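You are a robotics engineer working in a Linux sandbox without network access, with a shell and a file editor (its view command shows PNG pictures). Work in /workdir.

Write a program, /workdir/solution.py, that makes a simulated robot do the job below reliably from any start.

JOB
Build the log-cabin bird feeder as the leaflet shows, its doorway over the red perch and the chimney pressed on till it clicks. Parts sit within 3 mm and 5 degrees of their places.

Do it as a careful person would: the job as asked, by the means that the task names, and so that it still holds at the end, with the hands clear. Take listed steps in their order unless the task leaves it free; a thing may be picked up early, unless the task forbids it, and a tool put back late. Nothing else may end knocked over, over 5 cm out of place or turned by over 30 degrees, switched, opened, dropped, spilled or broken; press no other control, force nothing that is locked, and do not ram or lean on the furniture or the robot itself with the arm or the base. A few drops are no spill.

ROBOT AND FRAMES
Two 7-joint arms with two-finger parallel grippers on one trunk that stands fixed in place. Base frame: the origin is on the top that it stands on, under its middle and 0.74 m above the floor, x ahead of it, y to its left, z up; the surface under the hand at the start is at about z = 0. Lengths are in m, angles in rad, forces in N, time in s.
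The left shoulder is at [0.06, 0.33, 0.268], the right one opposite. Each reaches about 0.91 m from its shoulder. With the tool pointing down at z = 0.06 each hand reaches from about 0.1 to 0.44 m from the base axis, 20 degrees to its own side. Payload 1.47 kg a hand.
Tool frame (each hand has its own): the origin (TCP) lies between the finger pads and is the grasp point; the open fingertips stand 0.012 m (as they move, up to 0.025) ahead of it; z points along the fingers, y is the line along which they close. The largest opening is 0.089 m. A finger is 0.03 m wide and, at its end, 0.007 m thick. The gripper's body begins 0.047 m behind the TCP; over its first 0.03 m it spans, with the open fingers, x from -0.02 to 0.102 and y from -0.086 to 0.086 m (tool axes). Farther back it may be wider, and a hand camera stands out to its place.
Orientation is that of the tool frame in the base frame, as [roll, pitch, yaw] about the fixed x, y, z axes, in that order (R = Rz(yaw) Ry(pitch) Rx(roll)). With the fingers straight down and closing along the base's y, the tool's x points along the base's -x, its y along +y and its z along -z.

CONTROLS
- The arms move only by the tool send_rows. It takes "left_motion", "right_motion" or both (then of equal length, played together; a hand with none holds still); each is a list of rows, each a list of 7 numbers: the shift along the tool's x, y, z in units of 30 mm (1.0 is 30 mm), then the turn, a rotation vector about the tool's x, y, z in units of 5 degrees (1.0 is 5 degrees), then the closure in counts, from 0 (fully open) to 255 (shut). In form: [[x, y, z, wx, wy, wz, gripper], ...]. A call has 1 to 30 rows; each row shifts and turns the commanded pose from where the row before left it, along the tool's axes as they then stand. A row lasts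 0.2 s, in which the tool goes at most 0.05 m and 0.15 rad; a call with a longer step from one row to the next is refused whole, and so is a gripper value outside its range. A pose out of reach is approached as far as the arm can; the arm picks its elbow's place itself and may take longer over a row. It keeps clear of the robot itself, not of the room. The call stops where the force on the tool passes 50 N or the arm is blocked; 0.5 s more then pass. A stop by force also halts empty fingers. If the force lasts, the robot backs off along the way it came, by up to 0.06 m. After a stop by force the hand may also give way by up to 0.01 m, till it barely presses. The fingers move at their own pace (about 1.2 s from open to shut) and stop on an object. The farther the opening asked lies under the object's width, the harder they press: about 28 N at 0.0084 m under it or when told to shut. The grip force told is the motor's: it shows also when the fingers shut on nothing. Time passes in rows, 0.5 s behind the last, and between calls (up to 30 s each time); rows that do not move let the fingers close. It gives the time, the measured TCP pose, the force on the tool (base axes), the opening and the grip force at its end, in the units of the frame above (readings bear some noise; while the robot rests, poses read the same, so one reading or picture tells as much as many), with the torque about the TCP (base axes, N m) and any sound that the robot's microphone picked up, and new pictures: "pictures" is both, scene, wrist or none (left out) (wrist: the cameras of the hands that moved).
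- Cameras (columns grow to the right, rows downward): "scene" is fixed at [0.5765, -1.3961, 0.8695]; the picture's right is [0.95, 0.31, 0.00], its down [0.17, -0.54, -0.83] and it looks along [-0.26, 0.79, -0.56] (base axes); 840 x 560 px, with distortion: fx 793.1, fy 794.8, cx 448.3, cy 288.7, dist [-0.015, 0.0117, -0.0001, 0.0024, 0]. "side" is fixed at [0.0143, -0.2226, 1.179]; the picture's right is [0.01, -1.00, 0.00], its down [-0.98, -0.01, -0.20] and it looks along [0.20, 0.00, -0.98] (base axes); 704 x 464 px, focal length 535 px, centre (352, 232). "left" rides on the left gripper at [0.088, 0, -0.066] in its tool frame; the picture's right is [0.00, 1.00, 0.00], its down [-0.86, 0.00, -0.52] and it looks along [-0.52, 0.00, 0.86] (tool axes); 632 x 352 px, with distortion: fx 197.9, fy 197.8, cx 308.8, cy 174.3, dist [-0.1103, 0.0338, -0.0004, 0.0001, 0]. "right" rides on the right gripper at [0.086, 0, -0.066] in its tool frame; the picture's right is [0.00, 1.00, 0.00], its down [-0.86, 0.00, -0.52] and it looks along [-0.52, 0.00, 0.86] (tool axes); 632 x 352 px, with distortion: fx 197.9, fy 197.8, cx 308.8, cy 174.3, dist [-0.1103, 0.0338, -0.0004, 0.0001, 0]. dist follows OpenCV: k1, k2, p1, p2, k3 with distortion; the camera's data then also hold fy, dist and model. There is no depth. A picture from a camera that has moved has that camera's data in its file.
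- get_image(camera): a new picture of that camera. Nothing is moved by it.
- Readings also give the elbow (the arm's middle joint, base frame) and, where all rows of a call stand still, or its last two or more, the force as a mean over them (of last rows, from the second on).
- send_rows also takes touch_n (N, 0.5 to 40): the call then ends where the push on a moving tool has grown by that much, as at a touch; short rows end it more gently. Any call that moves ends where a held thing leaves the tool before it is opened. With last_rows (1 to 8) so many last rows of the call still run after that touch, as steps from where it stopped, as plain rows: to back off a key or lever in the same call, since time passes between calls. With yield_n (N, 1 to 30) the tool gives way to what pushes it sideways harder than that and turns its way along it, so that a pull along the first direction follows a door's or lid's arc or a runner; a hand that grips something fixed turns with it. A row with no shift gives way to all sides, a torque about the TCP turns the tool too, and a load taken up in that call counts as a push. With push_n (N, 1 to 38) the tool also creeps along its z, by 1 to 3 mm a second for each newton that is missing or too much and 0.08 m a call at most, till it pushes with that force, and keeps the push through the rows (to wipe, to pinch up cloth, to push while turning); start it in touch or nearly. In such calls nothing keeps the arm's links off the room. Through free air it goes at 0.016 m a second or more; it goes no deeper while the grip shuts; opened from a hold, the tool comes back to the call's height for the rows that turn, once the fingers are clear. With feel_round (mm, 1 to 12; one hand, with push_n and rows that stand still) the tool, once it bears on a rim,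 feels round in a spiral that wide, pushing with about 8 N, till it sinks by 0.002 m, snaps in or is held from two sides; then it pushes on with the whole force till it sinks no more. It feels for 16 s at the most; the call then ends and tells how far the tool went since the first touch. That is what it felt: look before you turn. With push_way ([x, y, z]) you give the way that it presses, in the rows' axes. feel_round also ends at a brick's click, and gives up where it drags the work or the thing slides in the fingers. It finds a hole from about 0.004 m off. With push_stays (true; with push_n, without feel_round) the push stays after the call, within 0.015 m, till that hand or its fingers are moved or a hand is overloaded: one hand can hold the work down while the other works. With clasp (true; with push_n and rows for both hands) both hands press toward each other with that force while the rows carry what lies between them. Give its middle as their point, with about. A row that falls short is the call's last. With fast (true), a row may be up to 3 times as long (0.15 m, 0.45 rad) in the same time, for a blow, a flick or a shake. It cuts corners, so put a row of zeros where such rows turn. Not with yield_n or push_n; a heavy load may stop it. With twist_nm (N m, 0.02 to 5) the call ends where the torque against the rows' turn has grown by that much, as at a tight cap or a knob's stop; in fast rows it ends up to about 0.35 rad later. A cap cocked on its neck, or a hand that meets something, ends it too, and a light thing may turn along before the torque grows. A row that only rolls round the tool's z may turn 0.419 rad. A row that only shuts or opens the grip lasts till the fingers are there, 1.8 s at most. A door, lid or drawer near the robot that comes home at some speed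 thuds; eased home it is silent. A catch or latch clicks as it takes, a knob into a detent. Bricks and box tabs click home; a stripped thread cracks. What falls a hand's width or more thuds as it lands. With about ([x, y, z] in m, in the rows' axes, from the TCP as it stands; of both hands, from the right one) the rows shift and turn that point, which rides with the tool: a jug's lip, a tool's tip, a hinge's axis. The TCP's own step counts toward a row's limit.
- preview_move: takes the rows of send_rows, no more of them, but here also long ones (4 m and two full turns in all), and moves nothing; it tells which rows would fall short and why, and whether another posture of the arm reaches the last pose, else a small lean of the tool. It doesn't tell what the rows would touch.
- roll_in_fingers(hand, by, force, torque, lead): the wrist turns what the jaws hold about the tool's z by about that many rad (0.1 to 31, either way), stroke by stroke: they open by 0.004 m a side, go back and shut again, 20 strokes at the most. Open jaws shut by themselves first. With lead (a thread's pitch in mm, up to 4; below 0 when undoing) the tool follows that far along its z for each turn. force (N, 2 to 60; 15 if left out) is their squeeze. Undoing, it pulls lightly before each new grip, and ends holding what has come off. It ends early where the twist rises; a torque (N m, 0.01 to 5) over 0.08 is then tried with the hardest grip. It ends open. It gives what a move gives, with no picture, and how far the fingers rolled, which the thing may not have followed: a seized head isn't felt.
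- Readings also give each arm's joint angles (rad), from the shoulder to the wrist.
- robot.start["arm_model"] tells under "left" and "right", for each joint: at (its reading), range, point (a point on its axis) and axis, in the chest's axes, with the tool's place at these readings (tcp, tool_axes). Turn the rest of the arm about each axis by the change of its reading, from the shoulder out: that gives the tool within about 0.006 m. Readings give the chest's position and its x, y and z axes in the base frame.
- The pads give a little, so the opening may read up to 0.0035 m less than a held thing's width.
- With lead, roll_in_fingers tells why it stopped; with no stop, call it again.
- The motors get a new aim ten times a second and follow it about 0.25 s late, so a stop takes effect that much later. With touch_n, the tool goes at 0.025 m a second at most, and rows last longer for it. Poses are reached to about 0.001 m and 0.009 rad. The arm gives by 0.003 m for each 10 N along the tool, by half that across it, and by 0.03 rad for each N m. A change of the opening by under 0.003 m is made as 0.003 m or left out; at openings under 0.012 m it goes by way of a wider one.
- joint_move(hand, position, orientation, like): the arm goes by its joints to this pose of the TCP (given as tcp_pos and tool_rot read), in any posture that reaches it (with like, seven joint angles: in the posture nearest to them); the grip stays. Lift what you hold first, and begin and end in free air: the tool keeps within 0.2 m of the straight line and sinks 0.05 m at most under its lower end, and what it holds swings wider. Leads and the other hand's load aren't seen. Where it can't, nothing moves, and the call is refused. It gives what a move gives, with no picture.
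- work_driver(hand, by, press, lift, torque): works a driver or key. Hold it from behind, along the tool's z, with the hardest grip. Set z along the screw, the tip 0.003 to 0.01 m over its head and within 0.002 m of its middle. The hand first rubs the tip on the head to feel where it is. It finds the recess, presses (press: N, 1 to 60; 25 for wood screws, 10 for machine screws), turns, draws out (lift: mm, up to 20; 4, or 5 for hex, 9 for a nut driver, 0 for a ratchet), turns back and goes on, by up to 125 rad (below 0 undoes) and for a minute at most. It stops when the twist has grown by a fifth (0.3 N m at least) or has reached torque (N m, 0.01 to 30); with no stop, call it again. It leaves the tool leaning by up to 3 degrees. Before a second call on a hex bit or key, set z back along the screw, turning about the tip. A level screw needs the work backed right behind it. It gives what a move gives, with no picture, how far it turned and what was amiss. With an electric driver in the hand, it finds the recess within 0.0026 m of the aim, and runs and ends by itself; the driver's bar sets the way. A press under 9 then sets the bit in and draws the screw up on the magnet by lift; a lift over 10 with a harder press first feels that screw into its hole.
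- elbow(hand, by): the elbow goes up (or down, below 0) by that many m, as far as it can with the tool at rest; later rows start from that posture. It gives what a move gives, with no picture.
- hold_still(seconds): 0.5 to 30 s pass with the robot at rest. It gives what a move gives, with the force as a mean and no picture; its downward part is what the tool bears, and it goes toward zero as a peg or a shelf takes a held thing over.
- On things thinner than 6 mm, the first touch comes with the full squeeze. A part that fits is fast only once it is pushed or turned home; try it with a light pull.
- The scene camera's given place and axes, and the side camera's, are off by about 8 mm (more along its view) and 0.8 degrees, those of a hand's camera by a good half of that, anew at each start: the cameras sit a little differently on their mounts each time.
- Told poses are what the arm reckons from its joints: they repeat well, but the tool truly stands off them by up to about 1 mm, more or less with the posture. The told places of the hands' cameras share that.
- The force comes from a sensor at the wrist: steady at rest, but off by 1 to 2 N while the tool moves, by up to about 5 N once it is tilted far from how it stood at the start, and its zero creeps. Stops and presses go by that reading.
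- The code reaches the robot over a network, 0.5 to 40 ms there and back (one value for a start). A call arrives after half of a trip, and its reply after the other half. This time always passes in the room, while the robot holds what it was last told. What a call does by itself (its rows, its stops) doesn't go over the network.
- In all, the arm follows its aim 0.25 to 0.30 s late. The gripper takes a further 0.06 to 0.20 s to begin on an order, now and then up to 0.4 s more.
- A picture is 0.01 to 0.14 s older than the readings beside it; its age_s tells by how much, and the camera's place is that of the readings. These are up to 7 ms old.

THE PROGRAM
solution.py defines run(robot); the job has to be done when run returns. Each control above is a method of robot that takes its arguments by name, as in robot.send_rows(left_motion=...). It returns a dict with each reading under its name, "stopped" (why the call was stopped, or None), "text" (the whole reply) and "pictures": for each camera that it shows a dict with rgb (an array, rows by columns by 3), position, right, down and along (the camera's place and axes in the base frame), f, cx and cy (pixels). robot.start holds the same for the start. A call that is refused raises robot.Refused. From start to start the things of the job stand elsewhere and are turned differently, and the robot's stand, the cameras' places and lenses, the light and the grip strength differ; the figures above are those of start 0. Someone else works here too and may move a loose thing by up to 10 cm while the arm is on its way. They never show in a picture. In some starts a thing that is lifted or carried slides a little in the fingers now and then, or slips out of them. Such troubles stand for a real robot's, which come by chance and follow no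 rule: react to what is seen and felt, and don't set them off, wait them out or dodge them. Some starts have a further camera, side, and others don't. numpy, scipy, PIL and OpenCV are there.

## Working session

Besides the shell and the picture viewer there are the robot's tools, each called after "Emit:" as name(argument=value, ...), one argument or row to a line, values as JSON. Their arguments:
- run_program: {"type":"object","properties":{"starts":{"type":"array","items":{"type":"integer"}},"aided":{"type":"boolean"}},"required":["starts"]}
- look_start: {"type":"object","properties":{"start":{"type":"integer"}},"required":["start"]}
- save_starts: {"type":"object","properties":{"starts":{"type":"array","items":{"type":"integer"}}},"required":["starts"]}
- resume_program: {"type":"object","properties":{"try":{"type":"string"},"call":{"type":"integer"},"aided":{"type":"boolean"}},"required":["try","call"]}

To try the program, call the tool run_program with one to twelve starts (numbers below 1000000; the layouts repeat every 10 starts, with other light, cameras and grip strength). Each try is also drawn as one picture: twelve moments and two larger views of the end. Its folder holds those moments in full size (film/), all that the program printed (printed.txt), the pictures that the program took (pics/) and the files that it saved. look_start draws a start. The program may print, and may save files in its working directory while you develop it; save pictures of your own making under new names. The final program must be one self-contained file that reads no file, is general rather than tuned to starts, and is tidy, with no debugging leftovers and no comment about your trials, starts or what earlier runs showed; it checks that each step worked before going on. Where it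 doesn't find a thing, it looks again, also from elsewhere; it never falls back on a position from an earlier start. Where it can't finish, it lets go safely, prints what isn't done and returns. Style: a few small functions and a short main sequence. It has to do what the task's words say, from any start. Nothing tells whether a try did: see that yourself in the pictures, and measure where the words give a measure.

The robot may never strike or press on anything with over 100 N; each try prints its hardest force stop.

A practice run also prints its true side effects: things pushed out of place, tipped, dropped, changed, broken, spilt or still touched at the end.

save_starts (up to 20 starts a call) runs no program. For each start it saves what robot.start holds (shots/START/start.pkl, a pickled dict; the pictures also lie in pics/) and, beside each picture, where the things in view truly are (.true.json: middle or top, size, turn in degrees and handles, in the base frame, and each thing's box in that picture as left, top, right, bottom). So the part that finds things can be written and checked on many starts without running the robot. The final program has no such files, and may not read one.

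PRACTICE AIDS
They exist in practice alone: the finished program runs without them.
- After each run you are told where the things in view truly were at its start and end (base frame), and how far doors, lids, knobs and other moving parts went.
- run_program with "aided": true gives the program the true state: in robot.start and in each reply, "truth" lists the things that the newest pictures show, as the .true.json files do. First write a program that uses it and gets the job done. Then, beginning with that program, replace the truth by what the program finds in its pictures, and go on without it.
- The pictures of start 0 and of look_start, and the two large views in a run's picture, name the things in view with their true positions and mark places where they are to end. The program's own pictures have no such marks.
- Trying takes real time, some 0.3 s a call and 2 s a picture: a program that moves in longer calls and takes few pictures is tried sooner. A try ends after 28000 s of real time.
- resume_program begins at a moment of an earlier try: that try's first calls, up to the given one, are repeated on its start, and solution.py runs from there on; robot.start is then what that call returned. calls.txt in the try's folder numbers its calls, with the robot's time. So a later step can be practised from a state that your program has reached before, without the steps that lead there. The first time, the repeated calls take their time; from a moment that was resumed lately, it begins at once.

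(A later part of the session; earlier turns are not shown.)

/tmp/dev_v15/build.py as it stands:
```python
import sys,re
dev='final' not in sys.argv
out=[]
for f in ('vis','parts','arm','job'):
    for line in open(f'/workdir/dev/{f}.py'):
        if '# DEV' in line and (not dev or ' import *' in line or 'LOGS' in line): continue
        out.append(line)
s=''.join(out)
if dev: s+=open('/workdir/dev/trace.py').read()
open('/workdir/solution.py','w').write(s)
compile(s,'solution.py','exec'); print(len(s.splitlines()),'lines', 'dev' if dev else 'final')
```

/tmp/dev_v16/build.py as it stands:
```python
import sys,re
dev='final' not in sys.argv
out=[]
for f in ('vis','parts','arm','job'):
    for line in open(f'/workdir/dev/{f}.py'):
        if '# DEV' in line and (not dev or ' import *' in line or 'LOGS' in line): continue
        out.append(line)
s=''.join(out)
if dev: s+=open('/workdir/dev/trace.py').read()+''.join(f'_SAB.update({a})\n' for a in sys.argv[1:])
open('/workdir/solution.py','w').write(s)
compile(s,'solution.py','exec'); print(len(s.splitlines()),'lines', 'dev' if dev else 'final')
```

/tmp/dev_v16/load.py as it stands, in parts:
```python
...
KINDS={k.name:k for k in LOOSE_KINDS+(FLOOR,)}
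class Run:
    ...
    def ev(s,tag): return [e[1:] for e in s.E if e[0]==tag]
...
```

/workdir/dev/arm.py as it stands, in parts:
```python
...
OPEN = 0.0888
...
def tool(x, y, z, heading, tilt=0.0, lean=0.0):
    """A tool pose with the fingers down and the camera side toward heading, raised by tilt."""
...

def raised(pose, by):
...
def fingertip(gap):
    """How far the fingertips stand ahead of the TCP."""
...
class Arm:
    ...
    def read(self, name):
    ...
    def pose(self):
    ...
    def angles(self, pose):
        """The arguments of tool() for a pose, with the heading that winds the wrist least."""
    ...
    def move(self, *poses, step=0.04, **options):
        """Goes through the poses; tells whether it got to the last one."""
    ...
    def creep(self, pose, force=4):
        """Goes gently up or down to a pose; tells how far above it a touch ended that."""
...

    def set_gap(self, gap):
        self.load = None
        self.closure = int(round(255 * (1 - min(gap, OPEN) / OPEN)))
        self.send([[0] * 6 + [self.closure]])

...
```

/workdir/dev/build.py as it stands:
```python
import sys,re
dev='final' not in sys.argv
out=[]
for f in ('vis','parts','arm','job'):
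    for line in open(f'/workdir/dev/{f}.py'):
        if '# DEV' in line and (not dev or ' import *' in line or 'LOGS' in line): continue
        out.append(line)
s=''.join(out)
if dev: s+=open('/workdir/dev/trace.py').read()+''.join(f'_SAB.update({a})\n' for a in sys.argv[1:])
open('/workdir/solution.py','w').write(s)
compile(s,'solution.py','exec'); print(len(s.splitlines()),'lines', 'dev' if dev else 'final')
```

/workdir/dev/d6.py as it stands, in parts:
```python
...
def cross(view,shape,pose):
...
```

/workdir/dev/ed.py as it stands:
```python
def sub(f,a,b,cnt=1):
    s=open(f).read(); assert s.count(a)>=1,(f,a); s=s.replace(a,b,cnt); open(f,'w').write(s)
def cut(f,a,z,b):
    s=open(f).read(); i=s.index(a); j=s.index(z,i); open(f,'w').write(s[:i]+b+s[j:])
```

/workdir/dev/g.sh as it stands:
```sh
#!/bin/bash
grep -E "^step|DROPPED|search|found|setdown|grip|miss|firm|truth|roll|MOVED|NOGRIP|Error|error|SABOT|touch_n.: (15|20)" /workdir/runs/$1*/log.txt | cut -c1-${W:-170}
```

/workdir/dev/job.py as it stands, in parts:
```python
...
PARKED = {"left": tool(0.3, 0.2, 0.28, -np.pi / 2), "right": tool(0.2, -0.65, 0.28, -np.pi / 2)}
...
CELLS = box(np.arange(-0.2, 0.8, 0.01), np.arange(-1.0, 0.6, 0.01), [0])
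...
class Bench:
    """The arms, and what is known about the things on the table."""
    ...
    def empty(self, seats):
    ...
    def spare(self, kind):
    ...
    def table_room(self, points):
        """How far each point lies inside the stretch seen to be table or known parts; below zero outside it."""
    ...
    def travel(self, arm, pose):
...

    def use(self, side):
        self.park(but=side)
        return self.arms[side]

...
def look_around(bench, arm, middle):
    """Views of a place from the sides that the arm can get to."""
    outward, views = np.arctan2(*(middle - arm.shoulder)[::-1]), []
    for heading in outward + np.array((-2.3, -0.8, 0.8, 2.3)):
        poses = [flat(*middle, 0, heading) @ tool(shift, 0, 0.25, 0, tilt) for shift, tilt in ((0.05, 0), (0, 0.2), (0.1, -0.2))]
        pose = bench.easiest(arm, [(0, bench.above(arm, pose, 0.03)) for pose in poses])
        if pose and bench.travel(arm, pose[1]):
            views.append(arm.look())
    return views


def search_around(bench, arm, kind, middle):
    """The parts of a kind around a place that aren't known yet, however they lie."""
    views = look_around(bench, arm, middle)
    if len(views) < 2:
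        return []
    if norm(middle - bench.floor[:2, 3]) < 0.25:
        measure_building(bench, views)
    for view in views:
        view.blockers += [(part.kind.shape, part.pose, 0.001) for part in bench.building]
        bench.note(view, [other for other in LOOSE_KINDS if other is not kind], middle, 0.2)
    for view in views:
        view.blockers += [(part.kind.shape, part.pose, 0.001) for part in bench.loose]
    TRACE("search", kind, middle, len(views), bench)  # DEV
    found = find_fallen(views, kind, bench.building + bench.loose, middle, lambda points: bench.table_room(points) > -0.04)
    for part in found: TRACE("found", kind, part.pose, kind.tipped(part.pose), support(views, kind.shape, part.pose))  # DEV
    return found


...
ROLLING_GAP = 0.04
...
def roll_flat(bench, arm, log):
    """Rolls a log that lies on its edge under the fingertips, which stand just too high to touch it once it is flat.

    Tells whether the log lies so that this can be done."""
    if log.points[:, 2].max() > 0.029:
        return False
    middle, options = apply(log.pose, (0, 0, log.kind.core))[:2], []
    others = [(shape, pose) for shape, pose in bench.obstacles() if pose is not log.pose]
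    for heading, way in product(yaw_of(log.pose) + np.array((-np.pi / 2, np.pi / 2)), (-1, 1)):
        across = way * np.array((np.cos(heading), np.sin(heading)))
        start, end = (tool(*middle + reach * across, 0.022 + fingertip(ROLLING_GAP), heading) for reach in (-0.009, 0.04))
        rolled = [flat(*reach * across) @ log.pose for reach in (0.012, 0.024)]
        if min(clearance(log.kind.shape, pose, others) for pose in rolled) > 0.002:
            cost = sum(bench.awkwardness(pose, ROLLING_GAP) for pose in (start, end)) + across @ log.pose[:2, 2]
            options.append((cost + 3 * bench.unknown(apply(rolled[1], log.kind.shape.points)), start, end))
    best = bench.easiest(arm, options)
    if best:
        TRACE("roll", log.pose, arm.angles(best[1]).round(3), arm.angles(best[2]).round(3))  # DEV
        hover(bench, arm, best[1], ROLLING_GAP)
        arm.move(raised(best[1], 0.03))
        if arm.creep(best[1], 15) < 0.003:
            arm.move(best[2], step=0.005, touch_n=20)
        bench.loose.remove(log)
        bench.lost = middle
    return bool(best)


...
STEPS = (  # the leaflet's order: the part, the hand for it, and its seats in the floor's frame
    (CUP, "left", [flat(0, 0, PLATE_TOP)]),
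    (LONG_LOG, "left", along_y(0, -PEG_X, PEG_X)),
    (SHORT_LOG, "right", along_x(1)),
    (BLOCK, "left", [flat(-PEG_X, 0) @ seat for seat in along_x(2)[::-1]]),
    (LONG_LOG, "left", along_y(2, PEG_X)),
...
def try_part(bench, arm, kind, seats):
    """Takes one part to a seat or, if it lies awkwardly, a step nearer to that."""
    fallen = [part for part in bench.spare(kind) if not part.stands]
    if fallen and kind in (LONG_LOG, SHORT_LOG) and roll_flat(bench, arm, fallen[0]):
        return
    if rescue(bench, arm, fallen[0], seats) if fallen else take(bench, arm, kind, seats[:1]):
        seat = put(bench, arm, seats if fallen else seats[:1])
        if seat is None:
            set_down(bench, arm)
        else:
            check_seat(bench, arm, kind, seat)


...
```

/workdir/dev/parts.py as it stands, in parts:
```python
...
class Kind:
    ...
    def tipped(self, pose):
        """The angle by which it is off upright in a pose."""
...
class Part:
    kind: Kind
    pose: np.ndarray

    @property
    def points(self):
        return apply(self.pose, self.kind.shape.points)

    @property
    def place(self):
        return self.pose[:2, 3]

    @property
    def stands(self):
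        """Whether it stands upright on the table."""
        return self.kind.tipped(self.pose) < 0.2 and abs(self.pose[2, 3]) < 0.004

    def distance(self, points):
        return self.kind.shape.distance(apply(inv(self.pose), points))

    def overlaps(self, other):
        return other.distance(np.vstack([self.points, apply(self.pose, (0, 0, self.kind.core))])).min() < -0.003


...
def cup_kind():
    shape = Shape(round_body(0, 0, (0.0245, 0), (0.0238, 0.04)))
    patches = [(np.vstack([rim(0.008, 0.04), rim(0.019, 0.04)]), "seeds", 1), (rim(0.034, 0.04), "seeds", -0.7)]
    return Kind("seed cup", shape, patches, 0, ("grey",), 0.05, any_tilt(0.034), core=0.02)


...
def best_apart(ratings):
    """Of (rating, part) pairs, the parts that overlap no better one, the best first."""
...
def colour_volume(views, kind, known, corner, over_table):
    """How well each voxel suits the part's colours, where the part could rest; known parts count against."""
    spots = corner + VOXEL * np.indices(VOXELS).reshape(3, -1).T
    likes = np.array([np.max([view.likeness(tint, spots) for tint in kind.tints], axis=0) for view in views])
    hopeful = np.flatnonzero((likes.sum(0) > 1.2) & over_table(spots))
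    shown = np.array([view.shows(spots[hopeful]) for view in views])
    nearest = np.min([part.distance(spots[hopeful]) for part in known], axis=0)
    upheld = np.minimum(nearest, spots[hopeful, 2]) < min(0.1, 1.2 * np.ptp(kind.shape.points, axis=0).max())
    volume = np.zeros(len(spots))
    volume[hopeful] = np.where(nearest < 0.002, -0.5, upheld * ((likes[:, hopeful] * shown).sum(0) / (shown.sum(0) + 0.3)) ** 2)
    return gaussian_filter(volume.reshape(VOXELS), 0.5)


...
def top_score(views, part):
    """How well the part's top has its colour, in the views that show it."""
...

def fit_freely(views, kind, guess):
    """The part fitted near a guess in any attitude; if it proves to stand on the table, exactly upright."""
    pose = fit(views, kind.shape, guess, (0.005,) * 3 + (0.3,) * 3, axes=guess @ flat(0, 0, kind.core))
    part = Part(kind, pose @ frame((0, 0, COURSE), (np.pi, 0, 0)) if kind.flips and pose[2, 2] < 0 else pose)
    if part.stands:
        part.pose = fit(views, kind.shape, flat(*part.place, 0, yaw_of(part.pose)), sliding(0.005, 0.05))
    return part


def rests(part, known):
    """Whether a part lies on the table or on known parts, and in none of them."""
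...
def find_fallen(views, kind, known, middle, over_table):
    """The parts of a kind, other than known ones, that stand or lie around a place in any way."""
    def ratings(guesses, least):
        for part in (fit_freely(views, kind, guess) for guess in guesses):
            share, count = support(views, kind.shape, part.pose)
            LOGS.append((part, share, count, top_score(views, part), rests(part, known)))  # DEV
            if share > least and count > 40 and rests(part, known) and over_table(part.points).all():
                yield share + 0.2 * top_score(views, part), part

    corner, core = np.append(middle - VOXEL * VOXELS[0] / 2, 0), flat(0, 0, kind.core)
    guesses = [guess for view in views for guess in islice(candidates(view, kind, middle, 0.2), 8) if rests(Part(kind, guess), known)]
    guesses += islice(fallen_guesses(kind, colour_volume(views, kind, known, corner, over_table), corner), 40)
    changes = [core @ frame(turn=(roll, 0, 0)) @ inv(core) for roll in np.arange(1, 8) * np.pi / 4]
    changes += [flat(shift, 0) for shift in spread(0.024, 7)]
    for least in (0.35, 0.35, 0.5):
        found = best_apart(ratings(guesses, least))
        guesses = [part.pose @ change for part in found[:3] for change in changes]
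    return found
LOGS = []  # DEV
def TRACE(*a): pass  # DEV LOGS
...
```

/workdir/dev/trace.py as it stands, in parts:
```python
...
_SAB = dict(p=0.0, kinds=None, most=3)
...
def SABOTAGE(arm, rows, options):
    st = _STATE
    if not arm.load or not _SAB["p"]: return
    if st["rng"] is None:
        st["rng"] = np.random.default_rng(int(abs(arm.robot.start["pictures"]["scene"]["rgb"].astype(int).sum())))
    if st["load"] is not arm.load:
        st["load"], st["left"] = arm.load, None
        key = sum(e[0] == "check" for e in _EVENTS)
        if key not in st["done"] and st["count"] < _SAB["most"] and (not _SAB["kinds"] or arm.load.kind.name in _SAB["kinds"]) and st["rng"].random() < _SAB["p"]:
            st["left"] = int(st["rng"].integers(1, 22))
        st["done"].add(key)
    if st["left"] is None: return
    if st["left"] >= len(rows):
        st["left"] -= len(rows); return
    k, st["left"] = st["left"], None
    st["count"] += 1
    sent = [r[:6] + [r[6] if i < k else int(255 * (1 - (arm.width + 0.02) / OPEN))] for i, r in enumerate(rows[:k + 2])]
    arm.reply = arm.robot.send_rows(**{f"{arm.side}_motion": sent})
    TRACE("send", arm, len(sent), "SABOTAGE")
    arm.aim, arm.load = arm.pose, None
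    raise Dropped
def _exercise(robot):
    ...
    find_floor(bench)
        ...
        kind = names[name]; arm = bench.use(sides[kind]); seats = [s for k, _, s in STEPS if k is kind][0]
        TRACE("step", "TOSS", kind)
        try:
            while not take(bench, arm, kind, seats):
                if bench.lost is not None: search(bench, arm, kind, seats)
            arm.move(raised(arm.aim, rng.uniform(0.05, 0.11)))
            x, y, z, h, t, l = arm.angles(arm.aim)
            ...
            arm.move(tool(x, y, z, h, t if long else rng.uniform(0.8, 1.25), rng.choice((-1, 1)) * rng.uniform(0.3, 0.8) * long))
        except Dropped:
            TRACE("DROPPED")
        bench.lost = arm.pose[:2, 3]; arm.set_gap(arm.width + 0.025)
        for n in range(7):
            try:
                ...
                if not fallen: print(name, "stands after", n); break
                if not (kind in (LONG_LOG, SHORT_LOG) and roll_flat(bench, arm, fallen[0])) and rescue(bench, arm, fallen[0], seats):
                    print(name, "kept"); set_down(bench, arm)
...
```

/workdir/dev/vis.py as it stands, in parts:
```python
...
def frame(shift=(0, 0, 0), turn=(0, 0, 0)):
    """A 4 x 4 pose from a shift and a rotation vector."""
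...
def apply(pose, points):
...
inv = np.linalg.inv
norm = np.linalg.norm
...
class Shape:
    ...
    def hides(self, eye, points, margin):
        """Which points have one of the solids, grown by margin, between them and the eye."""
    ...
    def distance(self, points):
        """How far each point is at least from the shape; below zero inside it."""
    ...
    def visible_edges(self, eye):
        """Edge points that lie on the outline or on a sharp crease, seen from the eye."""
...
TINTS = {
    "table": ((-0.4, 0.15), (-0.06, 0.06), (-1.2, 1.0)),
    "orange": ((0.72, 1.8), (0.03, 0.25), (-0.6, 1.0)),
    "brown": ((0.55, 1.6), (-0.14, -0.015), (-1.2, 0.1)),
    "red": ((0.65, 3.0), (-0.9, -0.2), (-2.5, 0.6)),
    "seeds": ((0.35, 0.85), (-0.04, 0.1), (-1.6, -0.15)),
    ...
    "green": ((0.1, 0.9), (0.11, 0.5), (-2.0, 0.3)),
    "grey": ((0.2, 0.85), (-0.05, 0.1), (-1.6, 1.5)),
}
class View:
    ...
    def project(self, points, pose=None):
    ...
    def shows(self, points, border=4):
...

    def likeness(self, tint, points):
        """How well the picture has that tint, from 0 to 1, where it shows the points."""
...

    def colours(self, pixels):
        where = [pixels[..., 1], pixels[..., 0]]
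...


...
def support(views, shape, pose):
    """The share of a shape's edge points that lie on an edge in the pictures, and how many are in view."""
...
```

View /workdir/v/a.png

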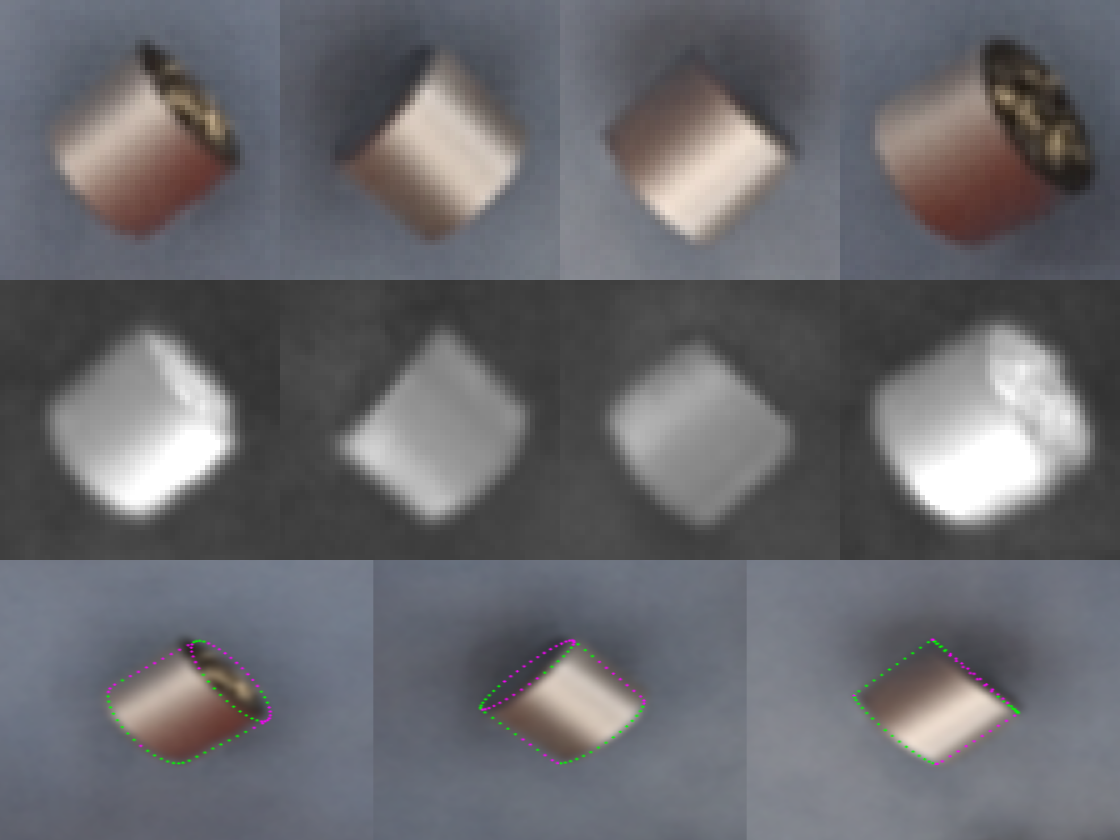

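```bash
cd /workdir/dev; python3 - <<'EOF'
from ed import *
sub('vis.py','"grey": ((0.2, 0.85), (-0.05, 0.1), (-1.6, 1.5)),','"metal": ((0.2, 1.0), (-0.15, 0.1), (-1.6, 1.5)),')
sub('parts.py','("grey",)','("metal",)')
sub('parts.py','''def fit_freely(''','''def contrast(views, part):
    """How much more the part's colours show just inside its outline than just outside."""
    shape, gains = part.kind.shape, [0]
    for view in views:
        eye = apply(inv(part.pose), view.pose[:3, 3])
        chosen = shape.visible_edges(eye)
        outward = np.cross(shape.along[chosen], eye - shape.points[chosen])
        outward *= 0.004 / norm(outward, axis=1)[:, None]
        for step in (outward, -outward):
            outer, inner = shape.points[chosen] + step, shape.points[chosen] - step
            beyond = ~shape.hides(eye, eye + 2 * (outer - eye), 0) & view.shows(apply(part.pose, outer))
            inside, outside = (view.likeness(part.kind.tints, apply(part.pose, points[beyond])) for points in (inner, outer))
            gains.extend(inside - outside)
    return np.mean(gains)


def fit_freely(''')
cut('vis.py','    def likeness(','    def colours(','''    def likeness(self, tints, points):
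        """How well the picture has that tint, or one of several, where it shows the points; from 0 to 1."""
        if tints not in self.tint_maps:
            ranges = np.array([TINTS[tint] for tint in np.atleast_1d(tints)])[:, None, None]
            beyond = np.maximum(np.maximum(ranges[..., 0] - self.tints, self.tints - ranges[..., 1]), 0) / (0.1, 0.035, 0.2)
            self.tint_maps[tints] = np.pad(np.exp(-(beyond ** 2).sum(-1)).max(0), 1)
        fits = self.tint_maps[tints]
        column, row = np.moveaxis(np.rint(self.project(points)).astype(int), -1, 0)
        return fits[np.clip(row + 1, 0, fits.shape[0] - 1), np.clip(column + 1, 0, fits.shape[1] - 1)]

''')
sub('parts.py','np.array([np.max([view.likeness(tint, spots) for tint in kind.tints], axis=0) for view in views])','np.array([view.likeness(kind.tints, spots) for view in views])')
cut('parts.py','    def ratings(guesses','    corner, core =','''    def ratings(guesses, least):
        for part in (fit_freely(views, kind, guess) for guess in guesses):
            share, count = support(views, kind.shape, part.pose)
            if count > 40 and rests(part, known) and over_table(part.points).all():
                rating = share + 0.5 * contrast(views, part)
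                LOGS.append((part, rating, share, count, top_score(views, part)))  # DEV
                if rating > least:
                    yield rating + 0.2 * top_score(views, part), part

''')
sub('parts.py','for least in (0.35, 0.35, 0.5):','for least in (0.45, 0.45, 0.7):')
EOF
cat > d8.py <<'EOF'
import sys,time,parts
from load import *
from multiprocessing import Pool
def one(a):
    name,i=a; r=Run(name); n,kind,middle,nv,known,*rest=r.ev('search')[i]
    known=[Part(KINDS[k],P) for k,P in known]; kind=KINDS[kind]
    views=[r.view(j,False) for j in range(n-nv,n)]
    b=Bench.__new__(Bench)
    if rest: b.clear=rest[0]
    else:
        b.clear=np.zeros(len(CELLS),bool)
        for j in range(n):
            if r.looks[j]['pose'][2,3]>0.2: b.clear|=r.view(j,False).likeness('table',CELLS)>0.7
        for p in known: b.clear|=p.distance(CELLS+(0,0,0.01))<0.04
    for v in views: v.blockers+=[(p.kind.shape,p.pose,0.001) for p in known]
    parts.LOGS.clear(); f=find_fallen(views,kind,known,middle,lambda p:b.table_room(p)>-0.04)
    L=list(parts.LOGS)
    for e in L: e[0].e=e
    best=best_apart((e[1]+0.2*e[4],e[0]) for e in L)[:3]
    return f"{name} {i} {kind.name} v{nv} n{len(f)} "+' | '.join(f"{(apply(p.pose,(0,0,kind.core))*1000).round().astype(int).tolist()} t{kind.tipped(p.pose):.2f} R{p.e[1]:.2f} s{p.e[2]:.2f} n{p.e[3]} top{p.e[4]:.2f}" for p in best)
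if __name__=='__main__':
    jobs=[]
    for a in sys.argv[1:]:
        name,_,idx=a.partition(':'); jobs+=[(name,int(i)) for i in (idx.split(',') if idx else range(len(Run(name).ev('search'))))]
    with Pool(2) as p:
        for l in p.imap(one,jobs): print(l,flush=True)
EOF
OMP_NUM_THREADS=1 OPENBLAS_NUM_THREADS=1 timeout 560 python3 d8.py 018 017:0,1,2,7,8,9,10,11,13,14 016_start25:0,1,3,5 016_start26:2,3
```

```text
018 0 long log v4 n1 [254, -74, 10] t0.00 R1.28 s0.85 n703 top0.99 | [245, -106, 98] t1.33 R0.37 s0.29 n604 top0.52
018 1 seed cup v3 n1 [448, 106, 24] t1.60 R1.06 s0.72 n236 top0.64 | [551, -43, 22] t1.59 R0.59 s0.47 n228 top0.67 | [282, -56, 49] t2.92 R0.42 s0.32 n117 top0.50
018 2 seed cup v2 n1 [448, 106, 24] t1.57 R1.24 s0.87 n158 top0.75 | [336, -169, 69] t1.52 R0.62 s0.48 n136 top0.59 | [593, -48, 30] t1.70 R0.41 s0.39 n158 top0.50
018 3 seed cup v3 n1 [448, 107, 23] t1.51 R1.08 s0.71 n218 top0.55 | [304, 400, 31] t1.44 R0.27 s0.21 n238 top0.40 | [419, 384, 20] t0.00 R0.14 s0.12 n224 top0.63
018 4 seed cup v3 n0 [259, -161, 101] t1.68 R0.55 s0.39 n196 top0.77 | [313, -168, 40] t1.66 R0.53 s0.42 n184 top0.67 | [18, 25, 27] t1.56 R0.50 s0.38 n238 top0.39
018 5 seed cup v2 n0 [258, 401, 28] t1.72 R0.31 s0.24 n160 top0.48 | [204, 366, 20] t0.00 R0.16 s0.18 n158 top0.47 | [95, 393, 28] t0.44 R0.21 s0.20 n158 top0.15
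017 0 long log v4 n1 [305, -135, 10] t1.49 R1.33 s0.88 n758 top0.81 | [255, -64, 34] t0.95 R0.14 s0.13 n555 top0.30
017 1 long log v4 n0 [313, -68, 22] t1.35 R0.84 s0.52 n677 top0.68 | [361, -12, 38] t0.76 R0.28 s0.26 n550 top0.44
017 2 long log v4 n1 [313, -68, 10] t1.55 R1.31 s0.90 n607 top0.97
017 7 seed cup v4 n1 [275, 271, 20] t0.00 R1.11 s0.81 n314 top0.97 | [317, 402, 30] t1.55 R0.27 s0.19 n291 top0.54 | [170, 402, 30] t1.52 R0.23 s0.17 n221 top0.33
017 8 seed cup v4 n1 [319, 256, 20] t0.00 R1.10 s0.80 n312 top0.98 | [107, 406, 25] t1.65 R0.25 s0.19 n276 top0.26 | [440, 381, 20] t0.00 R0.20 s0.14 n277 top0.36
017 9 door block v4 n1 [403, 96, 12] t1.54 R1.28 s0.81 n158 top0.84 | [195, 214, 29] t0.25 R0.74 s0.46 n259 top0.43 | [473, 401, 10] t0.00 R0.55 s0.40 n144 top0.99
017 10 door block v4 n1 [455, 104, 11] t1.57 R1.27 s0.78 n241 top0.73 | [480, 110, 10] t0.00 R0.10 s0.18 n284 top0.04 | [429, 96, 12] t1.55 R0.08 s0.14 n229 top0.01
017 11 door block v4 n1 [467, 127, 10] t0.00 R1.44 s0.94 n285 top0.99 | [350, -11, 15] t0.14 R0.22 s0.21 n200 top0.01 | [284, 146, 10] t0.00 R0.13 s0.13 n196 top0.01
017 13 long log v4 n1 [307, -110, 10] t0.00 R1.25 s0.76 n680 top0.99
017 14 chimney v4 n1 [484, 69, 20] t0.00 R1.36 s0.94 n310 top0.99 | [556, -95, 21] t2.83 R0.47 s0.34 n291 top0.96 | [561, -15, 18] t1.37 R0.38 s0.32 n342 top0.88
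016_start25 0 seed cup v4 n1 [340, 205, 20] t0.00 R1.06 s0.77 n314 top0.98 | [521, 55, 26] t1.32 R0.70 s0.48 n202 top0.12 | [331, 59, 50] t1.94 R0.37 s0.31 n304 top0.18
016_start25 1 seed cup v4 n1 [340, 206, 20] t0.00 R1.00 s0.71 n314 top0.98 | [530, 65, 27] t1.86 R0.38 s0.30 n253 top0.07 | [616, 71, 27] t0.12 R0.27 s0.26 n206 top0.59
016_start25 3 seed cup v4 n1 [341, 207, 20] t0.00 R1.17 s0.89 n247 top0.96 | [523, 20, 20] t0.00 R0.32 s0.28 n308 top0.43 | [533, -157, 31] t1.37 R0.36 s0.32 n185 top0.08
016_start25 5 seed cup v4 n0 [477, -219, 30] t1.49 R0.40 s0.36 n282 top0.49 | [502, -112, 26] t1.55 R0.45 s0.44 n282 top0.01 | [313, -269, 54] t1.29 R0.29 s0.29 n274 top0.46
016_start26 2 long log v4 n1 [259, -77, 11] t0.96 R1.36 s0.90 n726 top0.86 | [261, -97, 90] t0.76 R0.42 s0.32 n587 top0.62 | [259, -19, 36] t0.98 R0.23 s0.21 n618 top0.53
016_start26 3 long log v4 n1 [423, -87, 11] t1.03 R1.42 s0.94 n740 top0.87 | [283, 2, 31] t0.53 R0.24 s0.20 n580 top0.52
```

```bash
cd /workdir/dev; python3 - <<'EOF'
from ed import *
sub('parts.py','for least in (0.45, 0.45, 0.7):','for least in (0.45, 0.45, 0.76):')
sub('arm.py','''    def set_gap(self''','''    @property
    def cramped(self):
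        """Whether the wrist has folded over or the shoulder is wound far round."""
        joints = self.read("joint angles")
        return joints[5] < 0 or abs(joints[4]) > 1.6 or abs(joints[2]) > 1.8

    def unwind(self, pose):
        """Goes by the joints to a pose in free air, in a posture like the one at the start."""
        with suppress(self.robot.Refused):
            self.reply = self.robot.joint_move(hand=self.side, position=pose[:3, 3].tolist(),
                                               orientation=Rotation.from_matrix(pose[:3, :3]).as_euler("xyz").tolist(),
                                               like=list(self.robot.start[f"{self.side}_joint angles"]))
            self.aim = self.pose
            TRACE("send", self, 0, "UNWIND " + str(self.read("joint angles")))  # DEV

    def set_gap(self''')
sub('job.py','''    def use(self, side):''','''    def straighten(self, arm):
        """Gets an empty arm out of a cramped posture, high over its parking place."""
        if arm.cramped:
            TRACE("cramped", arm.read("joint angles"))  # DEV
            home = raised(PARKED[arm.side], 0.07)
            self.travel(arm, home)
            arm.move(raised(arm.aim, home[2, 3] - arm.aim[2, 3]))
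            arm.unwind(home)

    def use(self, side):''')
sub('job.py','''    outward, views = np.arctan2(*(middle - arm.shoulder)[::-1]), []
    for heading in outward + np.array((-2.3, -0.8, 0.8, 2.3)):
''','''    outward, views = np.arctan2(*(middle - arm.shoulder)[::-1]), []
    for heading in outward + np.array((-2.3, -0.8, 0.8, 2.3)):
        bench.straighten(arm)
''')
sub('job.py','''    fallen = [part for part in bench.spare(kind) if not part.stands]
''','''    bench.straighten(arm)
    fallen = [part for part in bench.spare(kind) if not part.stands]
''')
sub('job.py','''        for part in found:
            seat =''','''        wanted = sum(len(bench.empty(places)) for other, _, places in STEPS if other is kind) - len(bench.spare(kind))
        for part in found[:max(wanted, 1)]:
            seat =''')
sub('trace.py','''                if not (kind in''','''                bench.straighten(arm)
                if not (kind in''')
sub('trace.py','''        TRACE("step", "TOSS", kind)
''','''        TRACE("step", "TOSS", kind); bench.straighten(arm)
''')
EOF
sed -i 's/MOVED|/MOVED|cramped|UNWIND|/' g.sh; cd ..;  python3 dev/build.py "toss=['long log','seed cup','long log','chimney','seed cup','long log','short log','short log']"
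```

```text
1502 lines dev
```

Emit:
run_program(
  starts=[4],
  aided=true,
)

```text
start 4: the program ran to its end; ended at 664 s after 270 calls; force stops 0; side effects: none; picture: runs/019_start4/film.png
truly, at the start (base frame, m): long log middle [0.266, -0.114, 0.01], turned 2.0 degrees; long log middle [0.258, -0.047, 0.01], turned -1.0 degrees; long log middle [0.282, 0.005, 0.01], turned 0.0 degrees; long log middle [0.269, 0.054, 0.01], turned 2.0 degrees; long log middle [0.213, 0.109, 0.01], turned -6.0 degrees; short log middle [0.159, -0.477, 0.01], turned -64.0 degrees; short log middle [0.239, -0.488, 0.01], turned -89.0 degrees; short log middle [0.108, -0.665, 0.01], turned -59.0 degrees; short log middle [0.228, -0.673, 0.01], turned -93.0 degrees; door block middle [0.161, 0.186, 0.01], turned -129.0 degrees; feeder gable middle [0.445, -0.644, 0.035], turned -96.0 degrees; door block middle [0.295, 0.174, 0.01], turned -78.0 degrees; feeder gable middle [0.467, -0.725, 0.035], turned -114.0 degrees; seed cup middle [0.447, 0.109, 0.02], turned -117.0 degrees; feeder roof middle [0.394, -0.5, 0.047], turned -93.0 degrees; feeder chimney middle [0.353, 0.229, 0.02], turned -152.0 degrees
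truly, at the end (base frame, m): 
long log stands after 0
seed cup stands after 1
long log stands after 0
chimney stands after 0
seed cup stands after 0
long log stands after 0
short log stands after 0
short log stands after 0
cpu 284 looks 68
```

```bash
cd /workdir; W=200 dev/g.sh 019 | grep -v truth
```

```text
step TOSS long log
 grip long log(266,-117,0,3) [ 0.304 -0.115  0.03   0.051  0.2    0.   ] 0.0240
 cramped [1.1760 0.0750 -0.0630 2.3680 2.1620 0.1940 -1.0210]
  94.8 l n0 UNWIND [-0.093, -0.768, 0.368, 2.278, 0.253, 1.597, -1.382] p[0.2999, 0.1998, 0.3497, -1.567, 0.0, 0.0006] F[-0.2, 0.2, -0.1] T[-0.03, -0.03, 0.01] gap 0.0493 0.0  
 search long log [0.305, -0.115] views 4
 found long log [266.4, -88.5, 0.0] [0.0, 0.0, 168.9] 0.0000 [0.8520 723]
step TOSS seed cup
 grip seed cup(447,108,0,0) [ 0.447  0.108  0.034 -0.393  0.    -0.   ] 0.0500
 cramped [-1.2030 -0.5950 1.6810 2.8900 -0.3560 -0.8340 0.7910]
  164.9 l n0 UNWIND [-0.089, -0.764, 0.367, 2.278, 0.25, 1.597, -1.382] p[0.3001, 0.2002, 0.3495, -1.571, -0.002, -0.0016] F[0.1, 0.4, 0.1] T[-0.05, 0.01, -0.01] gap 0.0748 0.0  
 search seed cup [0.447, 0.108] views 4
 found seed cup [449.4, 102.7, 24.5] [2.0, -94.4, -41.9] 1.5989 [0.6720 314]
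 grip seed cup(449,103,25,-119) [ 0.42   0.117  0.037 -0.453  1.1    0.   ] 0.0480
 setdown seed cup [429.2, 124.6, 0.2] [0.5, -0.2, -54.6] [ 0.44   0.12   0.032 -0.453 -0.5   -0.   ]
 search seed cup [0.429, 0.125] views 4
 found seed cup [429.4, 125.5, 0.0] [0.0, 0.0, -22.3] 0.0000 [0.7643 314]
step TOSS long log
 grip long log(282,5,0,-0) [ 0.32   0.004  0.03  -0.007  0.2    0.   ] 0.0240
 search long log [0.321, 0.005] views 4
 found long log [303.1, -22.7, 0.0] [0.0, 0.0, 176.6] 0.0000 [0.8414 643]
step TOSS chimney
 grip chimney(354,228,0,0) [ 0.354  0.228  0.038 -0.393  0.    -0.   ] 0.0330
 cramped [0.9090 -1.1870 -1.5380 3.1610 -2.3270 0.5740 1.0800]
  377.6 l n0 UNWIND [-0.091, -0.77, 0.367, 2.278, 0.251, 1.595, -1.382] p[0.2999, 0.2002, 0.3504, -1.569, -0.002, 0.0016] F[0.0, 0.4, 0.0] T[-0.07, 0.01, 0.01] gap 0.058 0.1  
 search chimney [0.353, 0.227] views 4
 found chimney [352.4, 256.3, 0.0] [0.0, 0.0, -23.3] 0.0000 [0.9460 315]
step TOSS seed cup
 grip seed cup(431,127,0,0) [ 0.431  0.127  0.034 -0.393  0.    -0.   ] 0.0500
 cramped [-1.6700 -0.6480 2.2600 2.9220 -0.0370 -1.1500 0.5830]
  445.7 l n0 UNWIND [-0.086, -0.766, 0.363, 2.278, 0.251, 1.595, -1.384] p[0.2998, 0.1996, 0.3506, -1.573, 0.002, -0.0006] F[-0.1, 0.3, 0.0] T[-0.06, -0.01, 0.0] gap 0.0745 0.1  
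 search seed cup [0.43, 0.127] views 4
 found seed cup [374.1, 145.4, 0.0] [-0.0, -0.0, -112.1] 0.0000 [0.7580 314]
step TOSS long log
 grip long log(214,109,0,174) [ 0.252  0.105  0.03  -0.11   0.2    0.   ] 0.0240
 search long log [0.252, 0.104] views 4
 found long log [230.4, 156.2, 0.0] [0.0, 0.0, 170.3] 0.0000 [0.7684 734]
step TOSS short log
 grip short log(239,-488,0,91) [ 0.239 -0.488  0.028 -1.557  0.    -0.   ] 0.0240
 search short log [0.239, -0.488] views 4
 found short log [286.2, -479.8, 0.0] [0.0, 0.0, 86.9] 0.0000 [0.7964 658]
step TOSS short log
 grip short log(108,-665,0,121) [ 0.108 -0.665  0.028 -1.035  0.    -0.   ] 0.0240
 search short log [0.108, -0.665] views 4
 found short log [152.0, -638.8, 0.0] [0.0, 0.0, 120.0] 0.0000 [0.9331 658]
```

```bash
cd /workdir/dev; python3 - <<'EOF'
from ed import *
cut('trace.py','            arm.move(raised(arm.aim, rng.uniform(0.05, 0.11)))','        except Dropped:\n            TRACE("DROPPED")\n        bench.lost','''            log = "log" in name
            arm.move(raised(arm.aim, rng.uniform(0.02, 0.035) if log else rng.uniform(0.05, 0.11)))
            x, y, z, h, t, l = arm.angles(arm.aim)
            long = kind.period > 0
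            arm.move(tool(x, y, z, h, t if long else rng.uniform(0.8, 1.25), rng.choice((-1, 1)) * (rng.uniform(0.7, 1.0) if log else rng.uniform(0.3, 0.6)) * long))
''')
sub('trace.py','arm.set_gap(arm.width + 0.025)','arm.set_gap(arm.width + 0.025); arm.move(arm.aim @ frame((0, 0, -0.03)))')
EOF
cd ..;  python3 dev/build.py "toss=['short log','short log','short log','short log','roof','gable']"
```

```text
1503 lines dev
```

Emit:
run_program(
  starts=[8],
  aided=true,
)

```text
start 8: the program ran to its end; ended at 1332 s after 663 calls; force stops 0; side effects: none; picture: runs/020_start8/film.png
truly, at the start (base frame, m): long log middle [0.308, -0.097, 0.01], turned -2.0 degrees; long log middle [0.292, -0.047, 0.01], turned 3.0 degrees; long log middle [0.268, 0.015, 0.01], turned -1.0 degrees; long log middle [0.28, 0.063, 0.01], turned -1.0 degrees; long log middle [0.333, 0.12, 0.01], turned -6.0 degrees; short log middle [0.162, -0.416, 0.01], turned -103.0 degrees; short log middle [0.238, -0.479, 0.01], turned -84.0 degrees; short log middle [0.096, -0.603, 0.01], turned -122.0 degrees; short log middle [0.2, -0.677, 0.01], turned -84.0 degrees; door block middle [0.164, 0.2, 0.01], turned -110.0 degrees; feeder gable middle [0.418, -0.656, 0.035], turned -95.0 degrees; door block middle [0.263, 0.211, 0.01], turned -82.0 degrees; feeder gable middle [0.41, -0.719, 0.035], turned -79.0 degrees; seed cup middle [0.325, 0.202, 0.02], turned -92.0 degrees; feeder roof middle [0.376, -0.516, 0.047], turned -88.0 degrees; feeder chimney middle [0.493, 0.19, 0.02], turned 171.0 degrees
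truly, at the end (base frame, m): long log middle [0.308, -0.097, 0.01], turned -2.0 degrees; long log middle [0.292, -0.047, 0.01], turned 3.0 degrees; long log middle [0.268, 0.015, 0.01], turned -1.0 degrees; long log middle [0.28, 0.063, 0.01], turned -1.0 degrees; long log middle [0.333, 0.12, 0.01], turned -6.0 degrees; short log middle [0.161, -0.416, 0.01], turned -102.0 degrees; short log middle [0.085, -0.741, 0.01], turned -43.0 degrees; short log middle [0.147, -0.634, 0.01], turned -121.0 degrees; short log middle [0.201, -0.677, 0.01], turned -84.0 degrees; door block middle [0.164, 0.2, 0.01], turned -110.0 degrees; feeder gable middle [0.418, -0.656, 0.035], turned -95.0 degrees; door block middle [0.263, 0.211, 0.01], turned -82.0 degrees; feeder gable middle [0.358, -0.778, 0.01], turned 64.0 degrees; seed cup middle [0.325, 0.202, 0.02], turned -92.0 degrees; feeder roof middle [0.404, -0.514, 0.047], turned -86.0 degrees; feeder chimney middle [0.493, 0.19, 0.02], turned 171.0 degrees
short log stands after 0
short log stands after 0
short log FAILED
short log stands after 2
roof stands after 0
gable kept
gable kept
gable kept
gable kept
gable kept
gable kept
gable kept
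gable FAILED
cpu 496 looks 108
```

```bash
cd /workdir; W=190 dev/g.sh 020 | sed -n 10,78p | grep -v -E "search|truth"; W=150 dev/g.sh 020 | tail -n +79 | grep -E "found|grip|setdown|DROP" | head -12
```

```text
step TOSS short log
 grip short log(223,-478,0,99) [ 0.223 -0.478  0.028 -1.407  0.    -0.   ] 0.0240
 found short log [182.4, -484.0, 4.3] [40.4, 40.0, 84.9] 0.8959 [0.8351 655]
 roll [182.4, -484.0, 4.3] [40.4, 40.0, 84.9] [ 0.181 -0.484  0.046  0.022 -0.    -0.   ] [ 0.23  -0.483  0.046  0.022 -0.    -0.   ]
  231.8 r n7 {'touch_n': 15} p[0.1814, -0.4845, 0.0492, 0.021, 0.007, 0.0016] F[-2.1, 0.8, 9.6] T[0.2, -0.07, 0.02] gap 0.0406 1.1   off [0.2, 0.4, -3.3] [0.1, 0.4, 0.0]
 found short log [182.3, -483.8, 4.9] [42.3, 42.1, 84.1] 0.9406 [0.8354 650]
 roll [182.3, -483.8, 4.9] [42.3, 42.1, 84.1] [ 0.181 -0.484  0.046  0.021 -0.    -0.   ] [ 0.23  -0.483  0.046  0.021 -0.    -0.   ]
  282.6 r n6 {'touch_n': 15} p[0.1815, -0.4839, 0.0492, 0.019, -0.002, 0.0016] F[-1.6, 1.2, 10.5] T[0.2, 0.02, 0.04] gap 0.041 1.8   off [0.1, 0.0, -3.3] [0.1, -0.1, 0.1]
 found short log [182.8, -484.0, 4.4] [40.0, 39.7, 84.9] 0.8872 [0.8521 649]
 roll [182.8, -484.0, 4.4] [40.0, 39.7, 84.9] [ 0.182 -0.484  0.046  0.02  -0.    -0.   ] [ 0.231 -0.483  0.046  0.02  -0.    -0.   ]
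  339.3 r n6 {'touch_n': 15} p[0.1815, -0.4846, 0.0491, 0.021, 0.003, 0.0016] F[-1.8, 0.0, 10.5] T[0.05, 0.05, 0.04] gap 0.0406 1.0   off [-0.1, 0.5, -3.2] [0.1, 0.2, -0.1]
 found short log [183.0, -484.0, 4.1] [39.9, 39.1, 85.2] 0.8796 [0.8613 649]
 roll [183.0, -484.0, 4.1] [39.9, 39.1, 85.2] [ 0.182 -0.484  0.046  0.021 -0.    -0.   ] [ 0.231 -0.483  0.046  0.021 -0.    -0.   ]
  390.1 r n7 {'touch_n': 15} p[0.182, -0.4847, 0.0492, 0.019, 0.003, 0.0016] F[-1.3, 1.1, 11.7] T[0.23, -0.01, 0.02] gap 0.041 1.0   off [0.3, 0.5, -3.3] [0.1, 0.2, 0.1]
 found short log [182.9, -483.6, 3.6] [-38.6, 39.1, -82.3] 0.8720 [0.8767 649]
 roll [182.9, -483.6, 3.6] [-38.6, 39.1, -82.3] [ 0.182 -0.484  0.046  0.02  -0.    -0.   ] [ 0.231 -0.483  0.046  0.02  -0.    -0.   ]
  441.1 r n7 {'touch_n': 15} p[0.1818, -0.4837, 0.0492, 0.021, 0.002, 0.0046] F[-1.7, 1.3, 11.8] T[0.24, -0.02, -0.01] gap 0.041 1.7   off [0.2, -0.1, -3.3] [0.3, 0.1, -0.0]
 found short log [183.0, -483.8, 4.1] [39.6, 38.9, 85.2] 0.8739 [0.8767 649]
 roll [183.0, -483.8, 4.1] [39.6, 38.9, 85.2] [ 0.182 -0.484  0.046  0.02  -0.    -0.   ] [ 0.231 -0.483  0.046  0.02  -0.    -0.   ]
  496.3 r n6 {'touch_n': 15} p[0.1823, -0.4847, 0.0489, 0.018, 0.002, 0.0036] F[-2.0, 1.1, 13.6] T[0.29, 0.01, 0.02] gap 0.041 1.9   off [0.6, 0.7, -3.0] [0.2, 0.1, 0.1]
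 found short log [182.8, -483.8, 4.2] [-39.8, 40.5, -81.7] 0.9012 [0.8706 649]
 roll [182.8, -483.8, 4.2] [-39.8, 40.5, -81.7] [ 0.182 -0.484  0.046  0.022 -0.    -0.   ] [ 0.231 -0.483  0.046  0.022 -0.    -0.   ]
  551.3 r n6 {'touch_n': 15} p[0.182, -0.4846, 0.0492, 0.023, -0.002, 0.0004] F[0.3, -0.3, 1.8] T[0.1, 0.02, 0.01] gap 0.0406 0.5 stopped in row 6 (right hand): TOUCH' 
step TOSS short log
 grip short log(96,-602,0,58) [ 0.096 -0.602  0.028  1.019  0.    -0.   ] 0.0240
 cramped [-1.2500 -1.6550 -2.0000 3.0230 -1.3070 1.0260 -2.5660]
  578.2 r n0 UNWIND [-0.51, -0.508, -0.487, 2.103, -0.227, 1.496, 0.646] p[0.1998, -0.6504, 0.3502, -1.572, -0.0, 0.0036] F[0.4, -0.7, -0.1] T[0.12, 0.07, 0.0] gap 0.0491 0.0  
 found short log [147.5, -632.9, 0.0] [0.0, 0.0, 58.8] 0.0000 [0.8473 655]
 found short log [182.7, -484.1, 6.3] [42.1, 41.8, 84.1] 0.9354 [0.8678 658]
 grip short log(183,-484,6,91) [ 0.191 -0.524  0.031 -1.552  0.    -0.   ] 0.0246
 setdown short log [66.1, -759.5, 6.8] [25.0, 62.1, 124.4] [ 0.1   -0.78   0.03  -0.768 -0.    -0.   ]
 found short log [80.3, -746.4, 9.8] [84.9, -34.2, -34.0] 1.5668 [0.9127 687]
 found short log [207.3, -684.6, 35.5] [-63.3, -70.8, 75.5] 1.5010 [0.5272 552]
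 roll [80.3, -746.4, 9.8] [84.9, -34.2, -34.0] [ 0.067 -0.76   0.046  0.809 -0.    -0.   ] [ 0.101 -0.725  0.046  0.809 -0.    -0.   ]
  698.1 r n6 {'touch_n': 15} p[0.068, -0.7608, 0.0479, 0.808, 0.002, -0.0016] F[-0.1, 1.7, 7.0] T[0.17, 0.05, -0.01] gap 0.041 2.0   off [0.1, 1.0, -2.0] [-0.1, 0.1, 0.1]
  701.2 r n10 {'touch_n': 20} p[0.1018, -0.7249, 0.0443, 0.806, -0.0, -0.0016] F[0.1, -0.5, 0.3] T[0.07, 0.02, 0.0] gap 0.0398 0.1   off [0.4, 0.7, 1.6] [-0.1, -0.0, 0.2]
 cramped [0.4140 -0.3790 -1.9320 2.4800 -0.6350 0.6200 -1.8080]
  708.9 r n0 UNWIND [-0.508, -0.508, -0.489, 2.101, -0.229, 1.499, 0.642] p[0.1995, -0.6502, 0.3499, -1.569, -0.002, 0.0016] F[0.0, -0.2, 0.6] T[0.03, 0.0, 0.0] gap 0.0398 0.1  
 found short log [85.7, -740.9, 0.0] [0.0, 0.0, 137.1] 0.0000 [0.9181 659]
step TOSS roof
 grip roof(376,-516,0,91) [ 0.376 -0.516  0.089 -1.549  0.    -0.   ] 0.0320
 found roof [404.3, -513.9, 0.0] [0.0, 0.0, 93.6] 0.0000 [0.8339 1523]
step TOSS gable
 grip gable(411,-719,0,11) [ 0.411 -0.719  0.066  0.198  0.    -0.   ] 0.0200
 found gable [421.2, -749.8, 8.7] [-9.3, 122.5, -122.5] 1.5698 [0.9422 606]
 found gable [422.7, -759.3, 0.0] [0.0, 0.0, 8.8] 0.0000 [0.4541 610]
 grip gable(421,-750,9,-171) [ 0.427 -0.784  0.021  0.156  0.     0.   ] 0.0698
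 setdown gable [398.9, -725.4, 47.5] [21.9, 108.0, -104.0] [ 0.4   -0.76   0.058  0.155  0.55  -0.   ]
 found gable [405.9, -719.9, 8.6] [88.8, 9.0, 9.6] 1.5549 [0.9326 564]
 found gable [407.9, -726.8, 0.8] [19.2, 2.5, 11.7] 0.3365 [0.4410 610]
 grip gable(406,-720,9,12) [ 0.412 -0.754  0.022  0.207  0.25   0.   ] 0.0700
 setdown gable [401.9, -724.3, 60.2] [88.4, -27.2, 45.1] [ 0.4   -0.76   0.069  0.205  1.05  -0.   ]
 found gable [418.6, -718.9, 7.4] [-15.2, 118.3, -119.2] 1.5614 [0.8865 564]
 grip gable(419,-719,7,-165) [ 0.427 -0.753  0.02   0.268  0.25  -0.   ] 0.0699
 setdown gable [357.6, -724.8, 64.0] [26.2, 104.1, -80.9] [ 0.36  -0.76   0.071  0.27   1.1   -0.   ]
 found gable [388.7, -717.1, 7.7] [-16.0, 117.9, -119.3] 1.5577 [0.8911 542]
 found gable [390.5, -723.4, 0.5] [18.6, 2.7, 15.5] 0.3265 [0.4782 573]
```

```bash
cd /workdir/dev; python3 - <<'EOF'
from ed import *
sub('parts.py','share + 0.5 * contrast(views, part)','share + 0.3 * contrast(views, part)')
sub('parts.py','for least in (0.45, 0.45, 0.76):','for least in (0.4, 0.4, 0.74):')
sub('job.py','if arm.creep(best[1], 15) < 0.003:','if arm.creep(best[1], 15) < 0.006:')
sub('job.py','0.022 + fingertip(ROLLING_GAP)','0.0227 + fingertip(ROLLING_GAP)')
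sub('trace.py','''    arm.reply = arm.robot.send_rows(''','''    if _SAB.get("lean"): sent[k:] = [[0, 0, 0, 1.3, 0, 0, 255]] * 4 + [[0, 0, 0, 0, 0, 0, int(255 * (1 - (arm.width + 0.03) / OPEN))], [0, 0, -1, 0, 0, 0, int(255 * (1 - (arm.width + 0.03) / OPEN))]]
    arm.reply = arm.robot.send_rows(''')
sub('trace.py','st["rng"].integers(1, 22)','st["rng"].integers(*_SAB.get("rows", (1, 22)))')
EOF
cd ..;  python3 dev/build.py "p=1,kinds=['gable'],most=1,lean=1,rows=(2,3)"
```

```text
1504 lines dev
```

Emit:
run_program(
  starts=[8],
)

```text
start 8: the program ran to its end; ended at 83 s after 172 calls; force stops 0; side effects: none; picture: runs/021_start8/film.png
truly, at the start (base frame, m): long log middle [0.308, -0.097, 0.01], turned -2.0 degrees; long log middle [0.292, -0.047, 0.01], turned 3.0 degrees; long log middle [0.268, 0.015, 0.01], turned -1.0 degrees; long log middle [0.28, 0.063, 0.01], turned -1.0 degrees; long log middle [0.333, 0.12, 0.01], turned -6.0 degrees; short log middle [0.162, -0.416, 0.01], turned -103.0 degrees; short log middle [0.238, -0.479, 0.01], turned -84.0 degrees; short log middle [0.096, -0.603, 0.01], turned -122.0 degrees; short log middle [0.2, -0.677, 0.01], turned -84.0 degrees; door block middle [0.164, 0.2, 0.01], turned -110.0 degrees; feeder gable middle [0.418, -0.656, 0.035], turned -95.0 degrees; door block middle [0.263, 0.211, 0.01], turned -82.0 degrees; feeder gable middle [0.41, -0.719, 0.035], turned -79.0 degrees; seed cup middle [0.325, 0.202, 0.02], turned -92.0 degrees; feeder roof middle [0.376, -0.516, 0.047], turned -88.0 degrees; feeder chimney middle [0.493, 0.19, 0.02], turned 171.0 degrees
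truly, at the end (base frame, m): long log middle [0.308, -0.097, 0.01], turned -2.0 degrees; long log middle [0.292, -0.047, 0.01], turned 3.0 degrees; long log middle [0.268, 0.015, 0.01], turned -1.0 degrees; long log middle [0.28, 0.063, 0.01], turned -1.0 degrees; long log middle [0.333, 0.12, 0.01], turned -6.0 degrees; short log middle [0.162, -0.416, 0.01], turned -103.0 degrees; short log middle [0.238, -0.479, 0.01], turned -84.0 degrees; short log middle [0.096, -0.603, 0.01], turned -122.0 degrees; short log middle [0.2, -0.677, 0.01], turned -84.0 degrees; door block middle [0.164, 0.2, 0.01], turned -110.0 degrees; feeder gable middle [0.418, -0.656, 0.035], turned -95.0 degrees; door block middle [0.263, 0.211, 0.01], turned -82.0 degrees; feeder gable middle [0.41, -0.719, 0.035], turned -79.0 degrees; seed cup middle [0.325, 0.202, 0.02], turned -92.0 degrees; feeder roof middle [0.376, -0.516, 0.047], turned -88.0 degrees; feeder chimney middle [0.493, 0.19, 0.02], turned 171.0 degrees
Not done: no seed cup was found. Not in place: seed cup, long log, long log, short log, short log, door block, door block, long log, short log, short log, long log, long log, gable, gable, roof, chimney. The chimney is not pressed home.
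cpu 34 looks 23
```

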